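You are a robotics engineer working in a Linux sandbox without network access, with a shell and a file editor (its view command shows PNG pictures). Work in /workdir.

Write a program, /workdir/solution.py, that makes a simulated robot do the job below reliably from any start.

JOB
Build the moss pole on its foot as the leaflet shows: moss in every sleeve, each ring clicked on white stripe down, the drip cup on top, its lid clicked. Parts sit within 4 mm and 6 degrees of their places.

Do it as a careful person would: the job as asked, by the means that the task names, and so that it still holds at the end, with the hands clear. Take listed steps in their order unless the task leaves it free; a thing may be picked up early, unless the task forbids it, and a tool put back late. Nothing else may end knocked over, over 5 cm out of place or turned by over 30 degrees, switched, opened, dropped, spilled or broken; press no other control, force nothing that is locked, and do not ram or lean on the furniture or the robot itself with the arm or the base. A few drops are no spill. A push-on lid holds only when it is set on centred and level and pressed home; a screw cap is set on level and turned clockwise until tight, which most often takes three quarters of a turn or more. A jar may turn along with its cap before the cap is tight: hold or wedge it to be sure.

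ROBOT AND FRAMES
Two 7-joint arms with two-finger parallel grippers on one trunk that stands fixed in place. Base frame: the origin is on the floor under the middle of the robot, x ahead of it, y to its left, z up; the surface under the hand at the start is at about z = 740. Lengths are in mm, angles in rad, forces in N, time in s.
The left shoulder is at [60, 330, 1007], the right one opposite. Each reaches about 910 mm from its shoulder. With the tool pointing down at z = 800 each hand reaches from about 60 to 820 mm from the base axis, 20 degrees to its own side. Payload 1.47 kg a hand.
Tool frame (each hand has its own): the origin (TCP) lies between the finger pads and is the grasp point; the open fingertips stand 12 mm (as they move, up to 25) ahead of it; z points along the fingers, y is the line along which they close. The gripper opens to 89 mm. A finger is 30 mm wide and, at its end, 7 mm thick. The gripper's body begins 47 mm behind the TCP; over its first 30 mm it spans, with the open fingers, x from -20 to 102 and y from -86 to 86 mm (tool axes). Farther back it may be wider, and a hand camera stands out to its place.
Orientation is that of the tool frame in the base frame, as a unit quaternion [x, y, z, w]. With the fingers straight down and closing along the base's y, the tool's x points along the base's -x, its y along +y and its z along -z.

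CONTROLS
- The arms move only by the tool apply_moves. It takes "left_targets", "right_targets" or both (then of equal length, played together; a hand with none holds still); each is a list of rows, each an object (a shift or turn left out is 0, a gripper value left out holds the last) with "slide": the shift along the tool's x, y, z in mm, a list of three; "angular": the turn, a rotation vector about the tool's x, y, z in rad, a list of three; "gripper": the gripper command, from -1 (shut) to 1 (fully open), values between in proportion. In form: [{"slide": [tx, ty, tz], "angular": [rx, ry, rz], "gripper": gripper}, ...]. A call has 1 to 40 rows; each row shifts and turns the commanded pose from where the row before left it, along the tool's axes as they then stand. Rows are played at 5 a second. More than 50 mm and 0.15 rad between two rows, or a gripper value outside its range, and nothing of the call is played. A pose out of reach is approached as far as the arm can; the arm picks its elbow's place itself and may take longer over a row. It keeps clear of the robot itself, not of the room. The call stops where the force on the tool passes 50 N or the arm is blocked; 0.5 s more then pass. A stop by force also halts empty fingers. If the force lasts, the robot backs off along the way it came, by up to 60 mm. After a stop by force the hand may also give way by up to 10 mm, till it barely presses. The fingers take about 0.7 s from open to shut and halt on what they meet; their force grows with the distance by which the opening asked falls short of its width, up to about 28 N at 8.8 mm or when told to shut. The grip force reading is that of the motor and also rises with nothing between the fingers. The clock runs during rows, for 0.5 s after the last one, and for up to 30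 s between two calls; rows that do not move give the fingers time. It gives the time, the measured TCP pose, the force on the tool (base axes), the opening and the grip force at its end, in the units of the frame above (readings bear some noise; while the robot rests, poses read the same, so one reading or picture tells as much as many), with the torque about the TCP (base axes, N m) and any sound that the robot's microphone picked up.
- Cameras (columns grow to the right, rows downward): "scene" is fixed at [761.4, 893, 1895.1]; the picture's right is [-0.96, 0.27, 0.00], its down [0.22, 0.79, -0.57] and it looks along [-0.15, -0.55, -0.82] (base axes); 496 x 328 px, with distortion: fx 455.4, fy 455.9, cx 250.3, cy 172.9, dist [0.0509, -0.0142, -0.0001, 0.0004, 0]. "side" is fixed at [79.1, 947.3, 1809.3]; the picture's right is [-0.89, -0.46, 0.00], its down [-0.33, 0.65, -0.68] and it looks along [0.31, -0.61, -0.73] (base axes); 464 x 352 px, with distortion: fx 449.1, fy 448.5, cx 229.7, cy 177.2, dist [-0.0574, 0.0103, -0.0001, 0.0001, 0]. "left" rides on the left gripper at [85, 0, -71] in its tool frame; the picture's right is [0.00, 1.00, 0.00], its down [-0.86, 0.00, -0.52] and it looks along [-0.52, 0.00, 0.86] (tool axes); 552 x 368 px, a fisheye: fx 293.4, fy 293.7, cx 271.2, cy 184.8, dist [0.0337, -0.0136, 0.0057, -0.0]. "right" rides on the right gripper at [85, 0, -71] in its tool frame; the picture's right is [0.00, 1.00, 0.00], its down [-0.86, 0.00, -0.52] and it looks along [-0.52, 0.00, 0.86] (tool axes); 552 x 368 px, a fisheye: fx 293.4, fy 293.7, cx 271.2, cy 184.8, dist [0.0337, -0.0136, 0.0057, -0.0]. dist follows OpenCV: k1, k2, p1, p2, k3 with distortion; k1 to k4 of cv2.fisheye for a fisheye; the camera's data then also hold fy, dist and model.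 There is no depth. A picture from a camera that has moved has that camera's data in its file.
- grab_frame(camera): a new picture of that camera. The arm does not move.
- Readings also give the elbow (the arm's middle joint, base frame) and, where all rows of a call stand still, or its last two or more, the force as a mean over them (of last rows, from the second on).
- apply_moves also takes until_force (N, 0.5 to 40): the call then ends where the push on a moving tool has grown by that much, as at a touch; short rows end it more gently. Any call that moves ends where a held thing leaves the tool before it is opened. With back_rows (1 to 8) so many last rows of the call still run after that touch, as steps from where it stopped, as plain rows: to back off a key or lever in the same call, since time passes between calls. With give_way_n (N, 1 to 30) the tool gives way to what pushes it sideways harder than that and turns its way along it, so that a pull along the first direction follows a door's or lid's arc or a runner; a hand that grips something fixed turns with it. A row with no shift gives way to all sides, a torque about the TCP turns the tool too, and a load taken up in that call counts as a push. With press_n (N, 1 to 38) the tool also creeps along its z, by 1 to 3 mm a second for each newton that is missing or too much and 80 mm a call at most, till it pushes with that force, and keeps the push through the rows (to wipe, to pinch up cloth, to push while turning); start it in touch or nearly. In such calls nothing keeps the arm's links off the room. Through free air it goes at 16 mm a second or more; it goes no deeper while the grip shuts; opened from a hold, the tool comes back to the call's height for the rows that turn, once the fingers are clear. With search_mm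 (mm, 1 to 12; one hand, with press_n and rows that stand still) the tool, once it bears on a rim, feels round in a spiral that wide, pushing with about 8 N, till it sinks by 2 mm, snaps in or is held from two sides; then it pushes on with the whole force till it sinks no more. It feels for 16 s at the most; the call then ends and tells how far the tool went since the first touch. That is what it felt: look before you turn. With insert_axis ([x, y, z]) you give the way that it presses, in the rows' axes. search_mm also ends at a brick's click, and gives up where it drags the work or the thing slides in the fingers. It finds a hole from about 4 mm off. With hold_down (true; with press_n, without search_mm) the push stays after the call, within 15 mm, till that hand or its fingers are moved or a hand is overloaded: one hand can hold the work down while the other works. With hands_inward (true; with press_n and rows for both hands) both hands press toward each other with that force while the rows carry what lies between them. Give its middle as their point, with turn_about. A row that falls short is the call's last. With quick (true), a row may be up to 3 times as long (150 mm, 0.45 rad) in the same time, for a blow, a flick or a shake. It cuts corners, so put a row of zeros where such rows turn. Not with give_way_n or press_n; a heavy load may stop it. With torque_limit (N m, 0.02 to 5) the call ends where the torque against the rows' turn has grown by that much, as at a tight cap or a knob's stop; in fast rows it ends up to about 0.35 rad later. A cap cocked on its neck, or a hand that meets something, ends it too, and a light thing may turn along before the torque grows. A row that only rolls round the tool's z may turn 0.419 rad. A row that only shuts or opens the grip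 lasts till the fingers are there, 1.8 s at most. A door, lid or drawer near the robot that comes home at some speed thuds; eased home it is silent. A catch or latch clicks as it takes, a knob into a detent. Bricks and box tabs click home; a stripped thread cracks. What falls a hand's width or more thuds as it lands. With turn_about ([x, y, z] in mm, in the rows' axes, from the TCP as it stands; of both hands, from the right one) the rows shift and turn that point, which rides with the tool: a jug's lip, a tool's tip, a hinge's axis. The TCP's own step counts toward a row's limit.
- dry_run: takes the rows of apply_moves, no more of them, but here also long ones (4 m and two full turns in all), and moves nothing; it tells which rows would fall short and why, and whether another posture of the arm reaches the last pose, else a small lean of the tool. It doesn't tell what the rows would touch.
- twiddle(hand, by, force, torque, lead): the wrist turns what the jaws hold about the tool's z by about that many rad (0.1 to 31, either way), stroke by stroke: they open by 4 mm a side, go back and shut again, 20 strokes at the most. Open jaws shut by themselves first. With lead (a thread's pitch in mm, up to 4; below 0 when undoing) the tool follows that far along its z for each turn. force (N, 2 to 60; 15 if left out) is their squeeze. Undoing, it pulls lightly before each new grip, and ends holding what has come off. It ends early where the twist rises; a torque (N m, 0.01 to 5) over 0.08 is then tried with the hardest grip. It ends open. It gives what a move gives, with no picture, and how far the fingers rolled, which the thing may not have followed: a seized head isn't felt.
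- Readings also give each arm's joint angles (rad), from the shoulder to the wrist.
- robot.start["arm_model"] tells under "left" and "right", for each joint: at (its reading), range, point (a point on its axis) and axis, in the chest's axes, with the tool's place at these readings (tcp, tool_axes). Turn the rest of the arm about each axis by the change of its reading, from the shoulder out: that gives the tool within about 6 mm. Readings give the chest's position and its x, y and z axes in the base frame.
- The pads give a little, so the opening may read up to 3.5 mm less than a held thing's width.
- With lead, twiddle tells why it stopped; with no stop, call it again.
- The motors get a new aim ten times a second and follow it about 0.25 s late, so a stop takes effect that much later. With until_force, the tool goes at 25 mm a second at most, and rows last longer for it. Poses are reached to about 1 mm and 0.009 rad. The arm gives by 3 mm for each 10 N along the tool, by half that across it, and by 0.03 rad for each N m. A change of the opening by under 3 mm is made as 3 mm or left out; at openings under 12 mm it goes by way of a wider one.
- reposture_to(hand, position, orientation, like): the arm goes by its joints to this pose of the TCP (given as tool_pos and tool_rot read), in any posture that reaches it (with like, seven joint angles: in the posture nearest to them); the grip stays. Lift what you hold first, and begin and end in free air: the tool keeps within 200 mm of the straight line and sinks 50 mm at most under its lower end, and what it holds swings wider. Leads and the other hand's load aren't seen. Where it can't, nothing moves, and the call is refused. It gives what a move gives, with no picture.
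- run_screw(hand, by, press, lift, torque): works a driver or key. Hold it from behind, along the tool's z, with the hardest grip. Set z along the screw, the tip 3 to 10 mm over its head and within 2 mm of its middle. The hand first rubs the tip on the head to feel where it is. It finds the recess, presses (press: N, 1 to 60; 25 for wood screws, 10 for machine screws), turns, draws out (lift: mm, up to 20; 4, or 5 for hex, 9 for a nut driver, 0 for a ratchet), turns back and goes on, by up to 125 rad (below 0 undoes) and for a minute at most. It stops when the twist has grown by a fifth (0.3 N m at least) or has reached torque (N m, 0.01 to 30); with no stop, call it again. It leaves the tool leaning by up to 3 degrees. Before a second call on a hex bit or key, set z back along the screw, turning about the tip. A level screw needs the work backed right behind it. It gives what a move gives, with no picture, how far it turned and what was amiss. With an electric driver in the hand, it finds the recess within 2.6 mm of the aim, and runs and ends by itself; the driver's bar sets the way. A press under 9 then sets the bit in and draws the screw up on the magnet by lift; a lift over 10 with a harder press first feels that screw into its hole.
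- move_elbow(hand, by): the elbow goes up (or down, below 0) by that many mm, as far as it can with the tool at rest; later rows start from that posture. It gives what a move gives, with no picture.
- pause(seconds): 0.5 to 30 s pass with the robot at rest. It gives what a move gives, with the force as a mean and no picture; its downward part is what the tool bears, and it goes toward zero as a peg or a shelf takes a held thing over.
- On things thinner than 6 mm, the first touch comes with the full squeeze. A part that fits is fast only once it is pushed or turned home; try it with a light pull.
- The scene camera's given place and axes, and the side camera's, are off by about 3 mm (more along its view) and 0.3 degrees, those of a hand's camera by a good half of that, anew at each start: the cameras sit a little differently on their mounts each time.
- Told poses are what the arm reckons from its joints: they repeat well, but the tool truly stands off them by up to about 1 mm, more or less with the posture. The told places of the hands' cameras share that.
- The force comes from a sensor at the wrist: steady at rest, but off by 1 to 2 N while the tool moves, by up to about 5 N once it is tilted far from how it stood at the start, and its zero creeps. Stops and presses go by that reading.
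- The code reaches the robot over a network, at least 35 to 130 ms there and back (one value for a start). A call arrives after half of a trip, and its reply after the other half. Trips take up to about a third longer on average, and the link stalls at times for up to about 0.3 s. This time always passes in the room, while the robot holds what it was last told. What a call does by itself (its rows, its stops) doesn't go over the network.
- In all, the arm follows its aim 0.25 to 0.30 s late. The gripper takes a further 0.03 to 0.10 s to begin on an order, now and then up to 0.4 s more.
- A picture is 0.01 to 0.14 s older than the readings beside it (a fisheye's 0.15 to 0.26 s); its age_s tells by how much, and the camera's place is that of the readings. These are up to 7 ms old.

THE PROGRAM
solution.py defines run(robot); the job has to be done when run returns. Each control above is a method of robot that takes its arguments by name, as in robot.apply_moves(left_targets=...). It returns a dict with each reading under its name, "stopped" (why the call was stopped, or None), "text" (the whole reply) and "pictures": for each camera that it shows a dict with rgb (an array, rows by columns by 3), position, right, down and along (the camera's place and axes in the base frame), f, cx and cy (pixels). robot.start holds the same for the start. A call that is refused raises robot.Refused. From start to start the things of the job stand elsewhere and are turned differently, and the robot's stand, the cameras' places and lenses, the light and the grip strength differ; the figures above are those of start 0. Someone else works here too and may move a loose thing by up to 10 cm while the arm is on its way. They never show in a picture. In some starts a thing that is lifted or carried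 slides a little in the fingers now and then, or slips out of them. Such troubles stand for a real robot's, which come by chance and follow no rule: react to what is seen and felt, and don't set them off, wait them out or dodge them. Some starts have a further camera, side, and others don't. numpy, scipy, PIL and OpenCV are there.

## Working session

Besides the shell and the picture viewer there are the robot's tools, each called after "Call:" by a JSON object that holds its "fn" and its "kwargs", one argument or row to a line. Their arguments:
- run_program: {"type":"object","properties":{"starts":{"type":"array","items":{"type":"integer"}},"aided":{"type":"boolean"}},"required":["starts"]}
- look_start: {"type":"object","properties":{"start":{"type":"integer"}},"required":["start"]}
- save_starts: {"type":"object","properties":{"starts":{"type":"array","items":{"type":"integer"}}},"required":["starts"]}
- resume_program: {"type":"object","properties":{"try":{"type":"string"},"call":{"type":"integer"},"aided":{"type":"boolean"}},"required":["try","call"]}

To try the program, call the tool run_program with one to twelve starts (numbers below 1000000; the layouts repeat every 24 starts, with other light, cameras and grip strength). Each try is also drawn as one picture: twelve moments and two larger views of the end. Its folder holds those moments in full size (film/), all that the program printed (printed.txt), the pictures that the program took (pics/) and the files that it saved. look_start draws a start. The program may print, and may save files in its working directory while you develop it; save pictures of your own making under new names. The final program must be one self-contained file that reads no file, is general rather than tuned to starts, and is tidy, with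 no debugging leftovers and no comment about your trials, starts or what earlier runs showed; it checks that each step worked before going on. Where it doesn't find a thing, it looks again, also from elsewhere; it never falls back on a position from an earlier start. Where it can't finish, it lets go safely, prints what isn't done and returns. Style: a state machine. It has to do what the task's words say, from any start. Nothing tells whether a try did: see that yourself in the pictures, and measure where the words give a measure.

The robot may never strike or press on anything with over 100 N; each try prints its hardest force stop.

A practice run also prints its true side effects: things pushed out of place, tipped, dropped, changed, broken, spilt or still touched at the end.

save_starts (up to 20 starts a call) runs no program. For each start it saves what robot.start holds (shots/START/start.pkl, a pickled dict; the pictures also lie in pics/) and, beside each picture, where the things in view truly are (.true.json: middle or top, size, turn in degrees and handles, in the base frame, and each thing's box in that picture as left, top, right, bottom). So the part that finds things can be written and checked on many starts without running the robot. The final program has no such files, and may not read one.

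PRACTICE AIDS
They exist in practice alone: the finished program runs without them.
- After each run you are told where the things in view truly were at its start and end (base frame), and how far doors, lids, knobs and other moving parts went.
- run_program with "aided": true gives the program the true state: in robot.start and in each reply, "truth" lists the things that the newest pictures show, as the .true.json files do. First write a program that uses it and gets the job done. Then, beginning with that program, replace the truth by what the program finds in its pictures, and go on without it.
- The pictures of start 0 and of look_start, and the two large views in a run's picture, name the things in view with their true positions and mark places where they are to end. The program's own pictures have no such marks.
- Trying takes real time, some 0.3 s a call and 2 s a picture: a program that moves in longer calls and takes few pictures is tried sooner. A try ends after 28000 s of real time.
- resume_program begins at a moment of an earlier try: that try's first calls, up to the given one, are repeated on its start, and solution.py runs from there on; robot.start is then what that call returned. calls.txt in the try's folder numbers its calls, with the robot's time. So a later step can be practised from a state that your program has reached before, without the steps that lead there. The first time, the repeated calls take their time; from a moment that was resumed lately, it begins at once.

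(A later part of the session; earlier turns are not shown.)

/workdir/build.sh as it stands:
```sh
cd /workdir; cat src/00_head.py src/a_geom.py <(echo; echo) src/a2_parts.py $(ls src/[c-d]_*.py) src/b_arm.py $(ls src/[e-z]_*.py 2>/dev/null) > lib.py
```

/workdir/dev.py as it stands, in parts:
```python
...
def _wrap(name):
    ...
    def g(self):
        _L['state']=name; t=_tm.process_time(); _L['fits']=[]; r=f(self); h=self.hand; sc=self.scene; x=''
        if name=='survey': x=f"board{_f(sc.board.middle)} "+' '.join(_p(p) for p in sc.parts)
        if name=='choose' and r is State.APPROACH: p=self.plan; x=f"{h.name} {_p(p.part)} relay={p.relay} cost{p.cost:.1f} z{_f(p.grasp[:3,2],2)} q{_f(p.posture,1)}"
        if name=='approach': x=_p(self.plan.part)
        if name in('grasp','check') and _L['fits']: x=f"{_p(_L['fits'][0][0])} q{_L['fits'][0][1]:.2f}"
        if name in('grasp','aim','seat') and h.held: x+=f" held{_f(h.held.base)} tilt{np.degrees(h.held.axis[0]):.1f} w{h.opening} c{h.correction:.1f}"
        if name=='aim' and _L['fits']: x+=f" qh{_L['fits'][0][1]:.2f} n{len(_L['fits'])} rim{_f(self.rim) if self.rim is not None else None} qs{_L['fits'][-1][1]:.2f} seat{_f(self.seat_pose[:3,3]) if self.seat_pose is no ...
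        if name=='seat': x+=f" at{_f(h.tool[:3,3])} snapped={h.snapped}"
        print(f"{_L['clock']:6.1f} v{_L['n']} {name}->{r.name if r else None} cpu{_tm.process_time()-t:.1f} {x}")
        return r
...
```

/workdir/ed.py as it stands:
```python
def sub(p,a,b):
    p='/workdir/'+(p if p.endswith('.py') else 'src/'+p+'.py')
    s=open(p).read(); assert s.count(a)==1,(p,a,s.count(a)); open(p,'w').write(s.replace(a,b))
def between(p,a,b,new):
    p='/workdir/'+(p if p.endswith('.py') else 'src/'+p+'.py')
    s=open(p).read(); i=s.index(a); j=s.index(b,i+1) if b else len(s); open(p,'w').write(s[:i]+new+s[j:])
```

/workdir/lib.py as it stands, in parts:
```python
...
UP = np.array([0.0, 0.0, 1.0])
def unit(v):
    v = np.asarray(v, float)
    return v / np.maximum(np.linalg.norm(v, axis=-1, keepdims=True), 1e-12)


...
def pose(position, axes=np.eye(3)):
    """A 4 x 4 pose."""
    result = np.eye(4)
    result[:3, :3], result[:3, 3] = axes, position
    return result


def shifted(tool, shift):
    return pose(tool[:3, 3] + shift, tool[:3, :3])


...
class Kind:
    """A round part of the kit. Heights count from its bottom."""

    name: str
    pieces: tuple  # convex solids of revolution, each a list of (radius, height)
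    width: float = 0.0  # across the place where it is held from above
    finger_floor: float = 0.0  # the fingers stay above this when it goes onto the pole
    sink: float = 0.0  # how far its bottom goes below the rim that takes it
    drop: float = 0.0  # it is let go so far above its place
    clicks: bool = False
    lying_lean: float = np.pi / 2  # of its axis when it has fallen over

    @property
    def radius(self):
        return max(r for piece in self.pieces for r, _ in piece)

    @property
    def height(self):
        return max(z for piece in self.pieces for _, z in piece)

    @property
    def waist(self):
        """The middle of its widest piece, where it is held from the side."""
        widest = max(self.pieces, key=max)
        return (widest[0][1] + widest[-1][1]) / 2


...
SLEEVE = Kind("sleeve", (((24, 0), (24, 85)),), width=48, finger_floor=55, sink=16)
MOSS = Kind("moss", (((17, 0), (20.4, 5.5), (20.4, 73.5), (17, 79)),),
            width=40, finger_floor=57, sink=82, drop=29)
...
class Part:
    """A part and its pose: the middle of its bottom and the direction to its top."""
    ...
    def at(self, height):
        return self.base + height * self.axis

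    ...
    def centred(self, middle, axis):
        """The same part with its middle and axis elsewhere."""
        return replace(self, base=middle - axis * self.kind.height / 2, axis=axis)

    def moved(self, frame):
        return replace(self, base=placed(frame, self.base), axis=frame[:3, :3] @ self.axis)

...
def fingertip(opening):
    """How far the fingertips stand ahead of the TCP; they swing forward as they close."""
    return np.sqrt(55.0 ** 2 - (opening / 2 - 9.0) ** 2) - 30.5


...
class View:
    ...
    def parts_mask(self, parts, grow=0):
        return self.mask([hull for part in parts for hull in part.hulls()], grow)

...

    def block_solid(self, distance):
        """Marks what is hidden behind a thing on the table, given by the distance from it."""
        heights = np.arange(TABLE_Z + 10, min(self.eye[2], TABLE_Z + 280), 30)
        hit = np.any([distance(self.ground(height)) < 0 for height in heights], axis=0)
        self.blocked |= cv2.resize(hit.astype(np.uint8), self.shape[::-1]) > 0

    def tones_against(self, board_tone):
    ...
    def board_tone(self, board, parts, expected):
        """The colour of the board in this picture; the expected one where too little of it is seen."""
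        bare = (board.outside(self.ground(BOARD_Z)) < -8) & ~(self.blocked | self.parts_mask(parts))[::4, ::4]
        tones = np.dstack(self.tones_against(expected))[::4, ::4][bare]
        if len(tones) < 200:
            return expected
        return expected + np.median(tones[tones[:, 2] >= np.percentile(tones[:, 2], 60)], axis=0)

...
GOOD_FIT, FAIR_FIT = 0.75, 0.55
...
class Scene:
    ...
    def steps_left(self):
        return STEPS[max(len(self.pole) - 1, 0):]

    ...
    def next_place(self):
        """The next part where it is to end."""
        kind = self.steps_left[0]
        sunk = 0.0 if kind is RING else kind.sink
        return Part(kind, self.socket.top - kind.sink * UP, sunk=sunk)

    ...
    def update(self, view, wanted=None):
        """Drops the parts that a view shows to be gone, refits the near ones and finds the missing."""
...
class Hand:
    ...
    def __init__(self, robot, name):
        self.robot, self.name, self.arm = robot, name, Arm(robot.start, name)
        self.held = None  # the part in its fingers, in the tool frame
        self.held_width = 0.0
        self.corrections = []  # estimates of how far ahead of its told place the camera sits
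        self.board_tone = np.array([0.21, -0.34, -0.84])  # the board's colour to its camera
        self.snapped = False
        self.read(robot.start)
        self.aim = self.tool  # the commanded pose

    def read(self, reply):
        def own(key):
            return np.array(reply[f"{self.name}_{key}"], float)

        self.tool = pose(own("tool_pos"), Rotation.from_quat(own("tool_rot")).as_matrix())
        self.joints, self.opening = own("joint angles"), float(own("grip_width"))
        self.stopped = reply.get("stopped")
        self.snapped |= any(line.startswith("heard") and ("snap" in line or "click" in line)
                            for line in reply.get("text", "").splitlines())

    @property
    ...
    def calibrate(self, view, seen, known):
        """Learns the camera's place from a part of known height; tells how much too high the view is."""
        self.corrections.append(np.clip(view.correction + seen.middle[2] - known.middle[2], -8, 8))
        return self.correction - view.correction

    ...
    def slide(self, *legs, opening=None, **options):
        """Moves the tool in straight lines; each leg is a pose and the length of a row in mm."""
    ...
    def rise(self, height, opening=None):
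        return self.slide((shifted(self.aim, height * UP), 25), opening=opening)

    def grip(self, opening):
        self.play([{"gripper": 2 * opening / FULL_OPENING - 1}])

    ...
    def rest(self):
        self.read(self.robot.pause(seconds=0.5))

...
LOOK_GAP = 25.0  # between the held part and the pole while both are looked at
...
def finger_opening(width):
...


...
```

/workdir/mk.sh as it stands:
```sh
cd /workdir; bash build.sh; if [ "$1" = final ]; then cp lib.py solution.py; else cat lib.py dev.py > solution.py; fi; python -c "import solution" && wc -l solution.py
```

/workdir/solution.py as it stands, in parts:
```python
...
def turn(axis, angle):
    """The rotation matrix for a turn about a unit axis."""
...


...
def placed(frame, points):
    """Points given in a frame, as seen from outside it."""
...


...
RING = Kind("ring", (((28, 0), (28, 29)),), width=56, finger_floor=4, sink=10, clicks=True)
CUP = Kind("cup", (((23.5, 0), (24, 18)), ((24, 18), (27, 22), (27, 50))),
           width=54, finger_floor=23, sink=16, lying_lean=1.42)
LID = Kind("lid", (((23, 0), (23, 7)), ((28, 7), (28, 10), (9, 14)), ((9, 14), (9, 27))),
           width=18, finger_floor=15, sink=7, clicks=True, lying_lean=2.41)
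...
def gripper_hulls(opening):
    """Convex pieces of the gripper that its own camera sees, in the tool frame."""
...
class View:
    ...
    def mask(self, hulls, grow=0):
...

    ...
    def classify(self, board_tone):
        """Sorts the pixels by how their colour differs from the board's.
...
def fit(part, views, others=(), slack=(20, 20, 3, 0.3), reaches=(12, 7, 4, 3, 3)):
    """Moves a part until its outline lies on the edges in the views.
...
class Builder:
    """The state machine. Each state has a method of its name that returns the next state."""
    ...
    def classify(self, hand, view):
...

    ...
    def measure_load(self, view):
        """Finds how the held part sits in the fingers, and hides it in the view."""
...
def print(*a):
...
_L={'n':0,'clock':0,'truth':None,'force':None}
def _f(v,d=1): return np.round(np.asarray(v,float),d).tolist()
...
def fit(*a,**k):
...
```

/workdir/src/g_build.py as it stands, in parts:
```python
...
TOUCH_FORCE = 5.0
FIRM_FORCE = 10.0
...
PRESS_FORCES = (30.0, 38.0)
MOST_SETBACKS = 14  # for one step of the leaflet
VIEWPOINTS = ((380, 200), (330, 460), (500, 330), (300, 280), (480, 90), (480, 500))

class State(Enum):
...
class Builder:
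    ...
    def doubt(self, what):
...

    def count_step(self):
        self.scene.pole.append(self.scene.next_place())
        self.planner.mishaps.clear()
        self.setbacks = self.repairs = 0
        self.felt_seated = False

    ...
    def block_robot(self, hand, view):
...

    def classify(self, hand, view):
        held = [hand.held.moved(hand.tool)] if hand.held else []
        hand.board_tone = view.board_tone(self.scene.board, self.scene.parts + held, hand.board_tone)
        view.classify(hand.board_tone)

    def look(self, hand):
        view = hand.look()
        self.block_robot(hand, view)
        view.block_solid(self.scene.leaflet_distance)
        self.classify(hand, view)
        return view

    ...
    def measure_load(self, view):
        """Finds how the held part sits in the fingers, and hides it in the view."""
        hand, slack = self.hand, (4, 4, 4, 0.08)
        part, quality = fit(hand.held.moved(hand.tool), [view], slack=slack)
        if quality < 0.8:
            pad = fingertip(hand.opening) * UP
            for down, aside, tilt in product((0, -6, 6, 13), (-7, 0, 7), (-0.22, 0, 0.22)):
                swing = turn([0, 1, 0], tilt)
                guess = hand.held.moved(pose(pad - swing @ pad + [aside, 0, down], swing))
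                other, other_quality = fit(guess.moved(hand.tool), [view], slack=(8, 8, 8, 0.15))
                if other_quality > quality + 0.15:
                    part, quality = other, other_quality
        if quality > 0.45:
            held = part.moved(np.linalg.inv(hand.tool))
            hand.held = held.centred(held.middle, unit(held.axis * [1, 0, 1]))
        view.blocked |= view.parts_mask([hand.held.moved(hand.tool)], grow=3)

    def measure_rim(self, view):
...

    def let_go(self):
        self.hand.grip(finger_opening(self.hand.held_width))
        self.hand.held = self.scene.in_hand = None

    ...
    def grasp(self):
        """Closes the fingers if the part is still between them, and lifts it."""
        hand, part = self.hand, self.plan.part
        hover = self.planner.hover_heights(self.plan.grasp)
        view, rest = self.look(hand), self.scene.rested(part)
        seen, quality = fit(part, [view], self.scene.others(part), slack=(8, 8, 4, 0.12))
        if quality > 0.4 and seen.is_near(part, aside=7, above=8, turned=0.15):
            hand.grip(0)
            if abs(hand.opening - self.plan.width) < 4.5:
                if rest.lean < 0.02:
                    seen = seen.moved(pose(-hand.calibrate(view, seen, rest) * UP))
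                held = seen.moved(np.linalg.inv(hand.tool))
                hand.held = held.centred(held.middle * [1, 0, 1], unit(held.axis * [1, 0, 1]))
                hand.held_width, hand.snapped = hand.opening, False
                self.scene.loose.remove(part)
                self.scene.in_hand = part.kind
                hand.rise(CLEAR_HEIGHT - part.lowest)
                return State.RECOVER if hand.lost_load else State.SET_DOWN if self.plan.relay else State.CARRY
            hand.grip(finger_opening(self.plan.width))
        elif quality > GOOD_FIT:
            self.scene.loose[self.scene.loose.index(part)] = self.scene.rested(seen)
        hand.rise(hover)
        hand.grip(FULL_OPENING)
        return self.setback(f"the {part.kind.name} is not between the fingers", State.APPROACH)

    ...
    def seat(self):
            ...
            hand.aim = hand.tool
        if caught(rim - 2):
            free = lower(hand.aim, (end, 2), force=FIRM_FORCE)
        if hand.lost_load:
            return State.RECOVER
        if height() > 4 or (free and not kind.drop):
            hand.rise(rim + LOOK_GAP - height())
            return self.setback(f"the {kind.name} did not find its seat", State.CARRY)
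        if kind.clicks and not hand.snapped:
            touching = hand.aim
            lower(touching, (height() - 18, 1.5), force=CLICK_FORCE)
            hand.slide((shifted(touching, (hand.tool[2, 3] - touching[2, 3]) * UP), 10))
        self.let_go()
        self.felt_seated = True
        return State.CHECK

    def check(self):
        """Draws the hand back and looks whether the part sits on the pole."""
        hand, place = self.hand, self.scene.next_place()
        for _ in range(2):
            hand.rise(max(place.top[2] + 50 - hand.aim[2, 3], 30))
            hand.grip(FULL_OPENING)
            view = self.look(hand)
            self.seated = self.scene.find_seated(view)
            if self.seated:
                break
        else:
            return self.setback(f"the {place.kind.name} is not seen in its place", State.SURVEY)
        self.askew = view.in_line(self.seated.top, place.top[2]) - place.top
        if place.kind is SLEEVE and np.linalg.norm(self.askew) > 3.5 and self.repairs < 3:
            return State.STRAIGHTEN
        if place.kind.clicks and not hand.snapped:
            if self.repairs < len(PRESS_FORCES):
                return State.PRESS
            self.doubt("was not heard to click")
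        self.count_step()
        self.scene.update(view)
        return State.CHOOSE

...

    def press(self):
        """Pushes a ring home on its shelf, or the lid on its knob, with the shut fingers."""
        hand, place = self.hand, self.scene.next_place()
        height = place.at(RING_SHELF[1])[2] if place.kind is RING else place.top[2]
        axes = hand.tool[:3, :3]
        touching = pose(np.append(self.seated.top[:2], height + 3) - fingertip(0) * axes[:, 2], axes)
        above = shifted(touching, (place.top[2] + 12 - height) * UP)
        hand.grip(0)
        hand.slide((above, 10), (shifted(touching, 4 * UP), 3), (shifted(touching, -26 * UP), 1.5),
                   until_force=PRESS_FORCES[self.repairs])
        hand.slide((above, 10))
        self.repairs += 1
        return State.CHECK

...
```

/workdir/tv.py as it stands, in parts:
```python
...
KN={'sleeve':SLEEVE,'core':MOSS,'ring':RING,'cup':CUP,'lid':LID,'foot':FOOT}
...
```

```bash
cd /workdir && cp -r src src_bak_031 && cat > e_tmp.py <<'EOF'
from ed import *
sub('c_vision','''    def block_solid(self, distance):
        """Marks what is hidden behind a thing on the table, given by the distance from it."""''','''    def block_solid(self, distance, in_front=()):
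        """Marks where a thing on the table is seen, given by the distance from it and the parts before it."""''')
sub('c_vision','''        self.blocked |= cv2.resize(hit.astype(np.uint8), self.shape[::-1]) > 0
''','''        hit = cv2.resize(hit.astype(np.uint8), self.shape[::-1]) > 0
        self.blocked |= hit & ~self.parts_mask(in_front, grow=20)
''')
sub('e_hand','''        self.snapped = False
''','''        self.clicks = 0  # heard since the last part clicked; a pop takes one back
''')
sub('e_hand','''        self.snapped |= any(line.startswith("heard") and ("snap" in line or "click" in line)
                            for line in reply.get("text", "").splitlines())
''','''        for line in reply.get("text", "").splitlines():
            if line.startswith("heard"):
                self.clicks += line.count("snap") + line.count("click") - line.count("pop")
''')
sub('e_hand','''    @property
    def lost_load(self):''','''    @property
    def load(self):
        """The held part where it is now, as a list."""
        return [self.held.moved(self.tool)] if self.held else []

    @property
    def lost_load(self):''')
sub('g_build','''MOST_SETBACKS = 14  # for one step of the leaflet
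''','''MOST_ASKEW = 3.5
MOST_SETBACKS = 14  # for one step of the leaflet
MOST_REPAIRS = 4  # of a part that is on the pole
''')
sub('g_build','''    def count_step(self):
        self.scene.pole.append(self.scene.next_place())
''','''    @property
    def click_due(self):
        return self.scene.steps_left[0].clicks and sum(hand.clicks for hand in self.hands) < 1

    def count_step(self):
        if self.click_due:
            self.doubt("was not heard to click")
        if self.scene.steps_left[0].clicks:
            for hand in self.hands:
                hand.clicks = 0
        self.scene.pole.append(self.scene.next_place())
''')
sub('g_build','''        held = [hand.held.moved(hand.tool)] if hand.held else []
        hand.board_tone = view.board_tone(self.scene.board, self.scene.parts + held, hand.board_tone)
''','''        hand.board_tone = view.board_tone(self.scene.board, self.scene.parts + hand.load, hand.board_tone)
''')
sub('g_build','''    def look(self, hand):
        view = hand.look()
        self.block_robot(hand, view)
        view.block_solid(self.scene.leaflet_distance)
''','''    def look(self, hand):
        scene, view = self.scene, hand.look()
        self.block_robot(hand, view)
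        pole_top = [scene.socket, scene.next_place()] if scene.pole else []
        view.block_solid(scene.leaflet_distance, hand.load + pole_top)
''')
sub('g_build','''        if quality < 0.8:
''','''        if quality < 0.85:
''')
sub('g_build','''                if other_quality > quality + 0.15:
''','''                if other_quality > max(quality + 0.15, FAIR_FIT):
''')
sub('g_build','''        view.blocked |= view.parts_mask([hand.held.moved(hand.tool)], grow=3)
''','''        view.blocked |= view.parts_mask(hand.load, grow=3)
''')
sub('g_build','''    def let_go(self):''','''    def take(self, part):
        """Notes that the fingers have shut on a part, which centres it between them."""
        hand = self.hand
        held = part.moved(np.linalg.inv(hand.tool))
        hand.held = held.centred(held.middle * [1, 0, 1], unit(held.axis * [1, 0, 1]))
        hand.held_width, self.scene.in_hand = hand.opening, part.kind

    def let_go(self):''')
sub('g_build','''                    seen = seen.moved(pose(-hand.calibrate(view, seen, rest) * UP))
                held = seen.moved(np.linalg.inv(hand.tool))
                hand.held = held.centred(held.middle * [1, 0, 1], unit(held.axis * [1, 0, 1]))
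                hand.held_width, hand.snapped = hand.opening, False
                self.scene.loose.remove(part)
                self.scene.in_hand = part.kind
''','''                    seen = seen.centred(seen.middle - hand.calibrate(view, seen, rest) * UP, rest.axis)
                self.take(seen)
                self.scene.loose.remove(part)
''')
sub('g_build','''        if kind.clicks and not hand.snapped:
            touching''','''        if self.click_due:
            touching''')
between('g_build','''        if place.kind is SLEEVE and np.linalg.norm(self.askew) > 3.5''','''    def press(self):''','''        askew = place.kind is not MOSS and np.linalg.norm(self.askew) > MOST_ASKEW
        if (askew or self.click_due) and self.repairs < MOST_REPAIRS:
            self.repairs += 1
            return State.STRAIGHTEN if askew else State.PRESS
        if askew:
            self.doubt("seems to sit askew")
        self.count_step()
        self.scene.update(view)
        return State.CHOOSE

    def straighten(self):
        """Takes hold of a part that sits askew and pushes it upright; lifts it off if it has yet to click."""
        hand, axes, place = self.hand, self.hand.tool[:3, :3], self.scene.next_place()
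        kind = place.kind
        hold = place.at(kind.finger_floor + (5 if kind.clicks else 9))
        upright = pose(hold - fingertip(kind.width) * axes[:, 2], axes)
        grasp, opening = shifted(upright, self.askew), finger_opening(kind.width)
        if hand.slide((shifted(grasp, 45 * UP), 10), (grasp, 10), opening=opening, until_force=TOUCH_FORCE):
            hand.grip(0)
            if self.click_due and abs(hand.opening - kind.width) < 4.5:
                self.take(Part(kind, place.base + self.askew + 3 * UP))
                self.felt_seated = False
                hand.rise(kind.sink + LOOK_GAP)
                return State.CARRY
            hand.slide((upright, 2), (shifted(upright, -12 * UP), 2), until_force=FIRM_FORCE)
            hand.grip(opening)
        return State.CHECK

''')
sub('g_build','''                   until_force=PRESS_FORCES[self.repairs])
        hand.slide((above, 10))
        self.repairs += 1
''','''                   until_force=PRESS_FORCES[self.repairs > 1])
        hand.slide((above, 10))
''')
EOF
python e_tmp.py && sed -i 's/snapped={h.snapped}/clicks={h.clicks}/' dev.py && grep -n "snapped" src/* dev*.py; bash build.sh; sed -n '/def check/,/def set_down/p' src/g_build.py; cat dev4.py; cat ed.py
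```

```text
    def check(self):
        """Draws the hand back and looks whether the part sits on the pole."""
        hand, place = self.hand, self.scene.next_place()
        for _ in range(2):
            hand.rise(max(place.top[2] + 50 - hand.aim[2, 3], 30))
            hand.grip(FULL_OPENING)
            view = self.look(hand)
            self.seated = self.scene.find_seated(view)
            if self.seated:
                break
        else:
            return self.setback(f"the {place.kind.name} is not seen in its place", State.SURVEY)
        self.askew = view.in_line(self.seated.top, place.top[2]) - place.top
        askew = place.kind is not MOSS and np.linalg.norm(self.askew) > MOST_ASKEW
        if (askew or self.click_due) and self.repairs < MOST_REPAIRS:
            self.repairs += 1
            return State.STRAIGHTEN if askew else State.PRESS
        if askew:
            self.doubt("seems to sit askew")
        self.count_step()
        self.scene.update(view)
        return State.CHOOSE

    def straighten(self):
        """Takes hold of a part that sits askew and pushes it upright; lifts it off if it has yet to click."""
        hand, axes, place = self.hand, self.hand.tool[:3, :3], self.scene.next_place()
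        kind = place.kind
        hold = place.at(kind.finger_floor + (5 if kind.clicks else 9))
        upright = pose(hold - fingertip(kind.width) * axes[:, 2], axes)
        grasp, opening = shifted(upright, self.askew), finger_opening(kind.width)
        if hand.slide((shifted(grasp, 45 * UP), 10), (grasp, 10), opening=opening, until_force=TOUCH_FORCE):
            hand.grip(0)
            if self.click_due and abs(hand.opening - kind.width) < 4.5:
                self.take(Part(kind, place.base + self.askew + 3 * UP))
                self.felt_seated = False
                hand.rise(kind.sink + LOOK_GAP)
                return State.CARRY
            hand.slide((upright, 2), (shifted(upright, -12 * UP), 2), until_force=FIRM_FORCE)
            hand.grip(opening)
        return State.CHECK

    def press(self):
        """Pushes a ring home on its shelf, or the lid on its knob, with the shut fingers."""
        hand, place = self.hand, self.scene.next_place()
        height = place.at(RING_SHELF[1])[2] if place.kind is RING else place.top[2]
        axes = hand.tool[:3, :3]
        touching = pose(np.append(self.seated.top[:2], height + 3) - fingertip(0) * axes[:, 2], axes)
        above = shifted(touching, (place.top[2] + 12 - height) * UP)
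        hand.grip(0)
        hand.slide((above, 10), (shifted(touching, 4 * UP), 3), (shifted(touching, -26 * UP), 1.5),
                   until_force=PRESS_FORCES[self.repairs > 1])
        hand.slide((above, 10))
        return State.CHECK

    def set_down(self):


# ---- practice only: lets sleeves go askew to exercise the straightening ----
_lg=Builder.let_go
_rng=np.random.default_rng(1)
def _lg2(self):
    h=self.hand
    if _L['state']=='seat' and h.held.kind is SLEEVE:
        a=_rng.uniform(0,6.28); p=h.held.moved(h.tool).at(8); Rm=turn([np.cos(a),np.sin(a),0],.15)
        h.rise(5); g=pose(p-Rm@p,Rm)@h.aim; h.slide((g,1.5)); h.slide((shifted(g,-8*UP),1.5),until_force=14); print('  DRAG',_f(np.degrees(a)),_L['force'])
    _lg(self)
Builder.let_go=_lg2
_ck=Builder.check
def _ck2(self):
    r=_ck(self); p=self.scene.pole[0].base
    print('  TRUE',_f(self.askew),[(t['name'].split()[-1],t['centre'],t['tilt']) for t in _L['truth'] if np.hypot(t['centre'][0]-p[0],t['centre'][1]-p[1])<25 and t['name'].split()[-1] in('sleeve','foot')])
    return r
Builder.check=_ck2


_run=run
def run(robot):
    global _rng
    _rng=np.random.default_rng(int(abs(robot.start['left_tool_pos'][0])*10)); _run(robot)
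def sub(p,a,b):
    p='/workdir/'+(p if p.endswith('.py') else 'src/'+p+'.py')
    s=open(p).read(); assert s.count(a)==1,(p,a,s.count(a)); open(p,'w').write(s.replace(a,b))
def between(p,a,b,new):
    p='/workdir/'+(p if p.endswith('.py') else 'src/'+p+'.py')
    s=open(p).read(); i=s.index(a); j=s.index(b,i+1) if b else len(s); open(p,'w').write(s[:i]+new+s[j:])
```

```bash
cd /workdir && cat > dev5.py <<'EOF'


# ---- practice only: seats rings, cup and lid cocked to exercise the repairs ----
_aim=Builder.aim
_done=set()
def _aim2(self):
    r=_aim(self); h=self.hand; k=len(self.scene.pole)
    if r is State.SEAT and h.held.kind in (RING,CUP,LID) and k not in _done:
        _done.add(k); a=_rng.uniform(0,6.28); ang=_rng.uniform(.12,.2); Rm=turn([np.cos(a),np.sin(a),0],ang)
        p=h.held.moved(h.tool).base; h.slide((pose(p-Rm@p,Rm)@h.aim,5))
        p=h.held.moved(self.seat_pose).base; self.seat_pose=pose(p-Rm@p,Rm)@self.seat_pose
        print('  COCK',h.held.kind.name,_f(np.degrees([a,ang])))
    return r
Builder.aim=_aim2
_ck=Builder.check
def _ck2(self):
    r=_ck(self); p=self.scene.pole[0].base
    print('  TRUE',_f(self.askew),[(t['name'].split()[-1],t['centre'],t['tilt']) for t in _L['truth'] if np.hypot(t['centre'][0]-p[0],t['centre'][1]-p[1])<25 and t['name'].split()[-1] not in('core',)][-3:])
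    return r
Builder.check=_ck2
_run=run
def run(robot):
    global _rng
    _rng=np.random.default_rng(int(abs(robot.start['left_tool_pos'][0])*10)); _run(robot)
EOF
bash mk.sh && cat dev5.py >> solution.py && python -c "import solution" && cat > t_load.py <<'EOF'
from dv import *
import sys
class B(Builder):
    def __init__(s): pass
class H: 
    load=property(lambda s:[s.held.moved(s.tool)])
res={}
for a in sys.argv[1:]:
  for R in sorted(glob.glob(f'runs/{int(a):03d}_start*')):
    for f in sorted(glob.glob(R+'/v*.pkl')):
        d=pickle.load(open(f,'rb'))
        if d['state']!='aim' or not d['held'] or not d['truth']: continue
        n=int(f[-7:-4]); d,v,sc,held=load(R,n)
        if not sc.steps_left: continue
        own=v.mask([placed(d['tool'],h) for h in gripper_hulls(d['opening'])],grow=4)
        spare=v.parts_mask([held.moved(d['tool']),sc.socket,sc.next_place()],grow=20)
        T=d['truth']; T=T['things'] if isinstance(T,dict) else T
        p0=held.moved(d['tool'])
        t=[t for t in T if KN.get(t['name'].split()[-1]) is held.kind and np.linalg.norm(np.array(t['centre'])-p0.middle)<30]
        if not t: continue
        out=[]
        old=v.blocked.copy()
        for bl in (old,(old&~spare)|own):
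            v.blocked=bl.copy(); v.classify(d['tone'])
            q=fit(p0,[v],slack=(4,4,4,0.08))[1]
            b=B(); b.hand=H(); b.hand.held=held; b.hand.tool=d['tool']; b.hand.opening=d['opening']
            b.measure_load(v); p=b.hand.load[0]
            out+=[q,np.degrees(p.lean)-t[0]['tilt']]
        res.setdefault(held.kind.name,[]).append(out)
        if max(abs(out[1]),abs(out[3]))>2.5 or min(out[0],out[2])<0.7: print(R[5:],n,held.kind.name,np.round(out,2),t[0]['tilt'])
for k,r in res.items():
    r=np.array(r); print(k,len(r),'q old/new mean',r[:,[0,2]].mean(0).round(2),'min',r[:,[0,2]].min(0).round(2),'tilt err rms',np.sqrt((r[:,[1,3]]**2).mean(0)).round(2))
EOF
OMP_NUM_THREADS=1 timeout 560 python t_load.py 20 21 22 28 30 31 2>&1 | tail -60
```

```text
1977 solution.py
020_start24 31 sleeve [0.54 0.54 0.54 0.54] 0
020_start27 28 ring [0.   1.12 0.   1.12] 3
020_start29 47 lid [ 0.52  1.49  0.99 -0.43] 3
021_start33 31 sleeve [ 0.66 -0.91  0.66 -0.91] 1
022_start43 35 sleeve [0.62 0.62 0.62 0.62] 0
022_start44 48 lid [ 0.65 -1.52  0.65 -1.52] 2
030_start5 48 lid [0.72 6.79 0.98 0.15] 2
031_start38 47 cup [ 0.65 -0.4   0.65 -0.4 ] 1
sleeve 98 q old/new mean [0.92 0.92] min [0.54 0.54] tilt err rms [0.48 0.49]
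moss 109 q old/new mean [0.93 0.93] min [0.78 0.78] tilt err rms [0.77 0.76]
ring 98 q old/new mean [0.95 0.95] min [0. 0.] tilt err rms [0.63 0.63]
cup 33 q old/new mean [0.9  0.88] min [0.65 0.65] tilt err rms [0.47 0.5 ]
lid 34 q old/new mean [0.9  0.92] min [0.52 0.65] tilt err rms [1.3  0.51]
```

```bash
cd /workdir && grep -n "v2[6-9] " runs/020_start27/log.txt | cut -c1-220; OMP_NUM_THREADS=1 python dv.py 20:27 om 28 && cp v/a.png v/b.png && OMP_NUM_THREADS=1 python dv.py 22:44 om 48 && python -c "
import cv2,numpy as np
cv2.imwrite('v/a.png',np.vstack([cv2.imread('v/b.png'),cv2.imread('v/a.png')]))"
```

```text
46: 205.4 v26 approach->GRASP cpu0.1 ring[400.3, -382.4, 763.5]/0
47: 209.3 v27 grasp->CARRY cpu0.1 ring[400.2, -382.2, 767.2]/1 q0.93 held[-0.3, 0.0, 22.1] tilt1.0 w55.0
48: 212.4 v27 carry->AIM cpu0.4 
50: 213.4 v28 aim->CARRY cpu0.3  held[-2.6, 0.1, 18.0] tilt-2.9 w54.7 qh0.00 n29 rim[344.6, -126.2, 937.2] qs1.00 seat[344.9, -125.1, 934.1]
52: 213.4 v28 carry->SET_DOWN cpu0.0 
```

View /workdir/v/a.png

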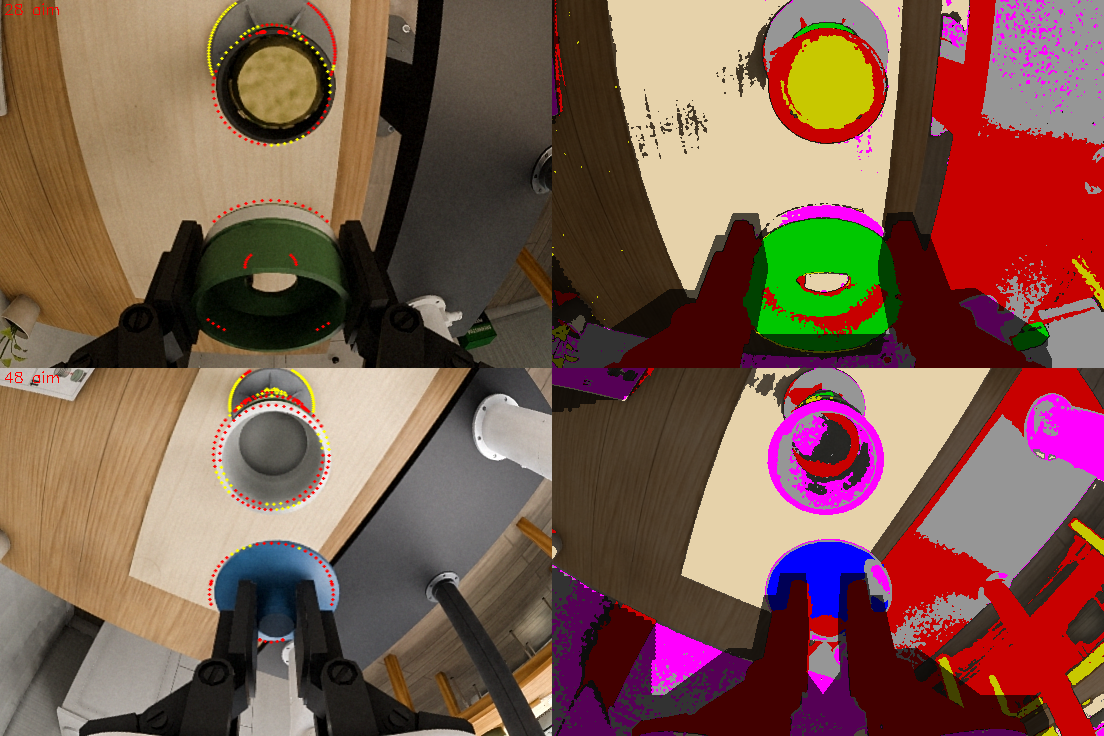

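Call:
{"fn": "run_program", "kwargs": {
  "starts": [5,48,49],
  "aided": true
}}

```text
start 5: the program ran to its end; ended at 557 s after 312 calls; force stops 0; side effects: none; picture: runs/032_start5/film.png
truly, at the start (base frame, mm): cast pole foot middle [498.0, -172.0, 763.0], turned 101.0 degrees; black mesh sleeve middle [429.0, -55.0, 791.0], turned 180.0 degrees; pressed moss core middle [640.0, 247.0, 788.0], turned 63.0 degrees; black mesh sleeve middle [656.0, -14.0, 791.0], turned -52.0 degrees; pressed moss core middle [567.0, 92.0, 788.0], turned 63.0 degrees; black mesh sleeve middle [520.0, 193.0, 791.0], turned 119.0 degrees; pressed moss core middle [404.0, 169.0, 788.0], turned -2.0 degrees; white drip cup middle [629.0, -258.0, 774.0], turned -130.0 degrees; green joining ring middle [363.0, -167.0, 763.0], turned -64.0 degrees; green joining ring middle [574.0, -348.0, 763.0], turned -107.0 degrees; green joining ring middle [397.0, -539.0, 763.0], turned 122.0 degrees; blue drip lid middle [571.0, -515.0, 762.0], turned -57.0 degrees; moss pole kit board middle [527.0, -135.0, 744.0], turned -87.0 degrees
truly, at the end (base frame, mm): cast pole foot middle [499.0, -172.0, 763.0], turned 101.0 degrees; black mesh sleeve middle [499.0, -172.0, 803.0], turned 150.0 degrees; pressed moss core middle [500.0, -171.0, 979.0], turned 45.0 degrees; black mesh sleeve middle [499.0, -172.0, 891.0], turned -86.0 degrees; pressed moss core middle [499.0, -172.0, 803.0], turned 18.0 degrees; black mesh sleeve middle [499.0, -171.0, 979.0], turned 141.0 degrees; pressed moss core middle [500.0, -171.0, 891.0], turned 7.0 degrees; white drip cup middle [499.0, -171.0, 1050.0], turned -121.0 degrees; green joining ring middle [499.0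, -172.0, 851.0], turned 45.0 degrees; green joining ring middle [499.0, -172.0, 939.0], turned -29.0 degrees; green joining ring middle [499.0, -171.0, 1027.0], turned -44.0 degrees; blue drip lid middle [499.0, -171.0, 1082.0], turned -14.0 degrees
Step 3: the ring did not find its seat.
Step 9: the part or the pole has shifted.
Step 9: the ring cannot go on the pole as it is held.
Step 9: the ring did not find its seat.
The moss pole is built.

start 48: the program ran to its end; ended at 590 s after 329 calls; force stops 0; side effects: none; picture: runs/032_start48/film.png
truly, at the start (base frame, mm): cast pole foot middle [454.0, 46.0, 763.0], turned -83.0 degrees; black mesh sleeve middle [576.0, 273.0, 791.0], turned -104.0 degrees; pressed moss core middle [486.0, 163.0, 788.0], turned 149.0 degrees; black mesh sleeve middle [601.0, 66.0, 791.0], turned -141.0 degrees; pressed moss core middle [522.0, 510.0, 760.0], turned 177.0 degrees; black mesh sleeve middle [535.0, 381.0, 791.0], turned -143.0 degrees; pressed moss core middle [661.0, 293.0, 788.0], turned 165.0 degrees; white drip cup middle [677.0, -11.0, 774.0], turned 5.0 degrees; green joining ring middle [591.0, -34.0, 763.0], turned 168.0 degrees; green joining ring middle [412.0, -212.0, 763.0], turned 144.0 degrees; green joining ring middle [415.0, -310.0, 763.0], turned 26.0 degrees; blue drip lid middle [627.0, -213.0, 762.0], turned 29.0 degrees; moss pole kit board middle [530.0, 42.0, 744.0], turned -90.0 degrees
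truly, at the end (base frame, mm): cast pole foot middle [454.0, 46.0, 763.0], turned -83.0 degrees; black mesh sleeve middle [453.0, 46.0, 891.0], turned -136.0 degrees; pressed moss core middle [454.0, 45.0, 803.0], turned 143.0 degrees; black mesh sleeve middle [454.0, 45.0, 803.0], turned -148.0 degrees; pressed moss core middle [453.0, 45.0, 979.0], turned 145.0 degrees; black mesh sleeve middle [453.0, 46.0, 979.0], turned 142.0 degrees; pressed moss core middle [454.0, 47.0, 891.0], turned 178.0 degrees; white drip cup middle [453.0, 46.0, 1050.0], turned -8.0 degrees; green joining ring middle [454.0, 45.0, 851.0], turned 161.0 degrees; green joining ring middle [453.0, 46.0, 939.0], turned 115.0 degrees; green joining ring middle [453.0, 46.0, 1027.0], turned -167.0 degrees; blue drip lid middle [453.0, 46.0, 1082.0], turned 57.0 degrees
Step 6: the ring did not find its seat.
Step 9: the ring is not between the fingers.
Step 9: the ring is not where it was seen.
Step 9: the part or the pole has shifted.
Step 9: the ring cannot go on the pole as it is held.
Step 9: the spot is not free.
The moss pole is built.

start 49: the program ran to its end; ended at 463 s after 273 calls; force stops 0; side effects: none; picture: runs/032_start49/film.png
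truly, at the start (base frame, mm): cast pole foot middle [488.0, -59.0, 763.0], turned 143.0 degrees; black mesh sleeve middle [572.0, 356.0, 791.0], turned 150.0 degrees; pressed moss core middle [526.0, 178.0, 788.0], turned -165.0 degrees; black mesh sleeve middle [583.0, 77.0, 791.0], turned 130.0 degrees; pressed moss core middle [484.0, 99.0, 788.0], turned 19.0 degrees; black mesh sleeve middle [448.0, 196.0, 791.0], turned -14.0 degrees; pressed moss core middle [343.0, 43.0, 788.0], turned 37.0 degrees; white drip cup middle [550.0, -277.0, 774.0], turned -147.0 degrees; green joining ring middle [332.0, -142.0, 763.0], turned -41.0 degrees; green joining ring middle [321.0, -35.0, 763.0], turned 166.0 degrees; green joining ring middle [385.0, -296.0, 763.0], turned -165.0 degrees; blue drip lid middle [529.0, -393.0, 762.0], turned -133.0 degrees; moss pole kit board middle [480.0, -61.0, 744.0], turned -91.0 degrees
truly, at the end (base frame, mm): cast pole foot middle [488.0, -59.0, 763.0], turned 143.0 degrees; black mesh sleeve middle [488.0, -59.0, 979.0], turned 74.0 degrees; pressed moss core middle [489.0, -59.0, 979.0], turned 148.0 degrees; black mesh sleeve middle [488.0, -59.0, 803.0], turned 97.0 degrees; pressed moss core middle [489.0, -59.0, 803.0], turned -18.0 degrees; black mesh sleeve middle [488.0, -58.0, 891.0], turned -77.0 degrees; pressed moss core middle [488.0, -57.0, 891.0], turned 33.0 degrees; white drip cup middle [488.0, -58.0, 1050.0], turned -114.0 degrees; green joining ring middle [488.0, -59.0, 851.0], turned -29.0 degrees; green joining ring middle [488.0, -58.0, 939.0], turned 146.0 degrees; green joining ring middle [488.0, -59.0, 1026.0], turned -108.0 degrees; blue drip lid middle [488.0, -58.0, 1082.0], turned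 -118.0 degrees
The moss pole is built.
```

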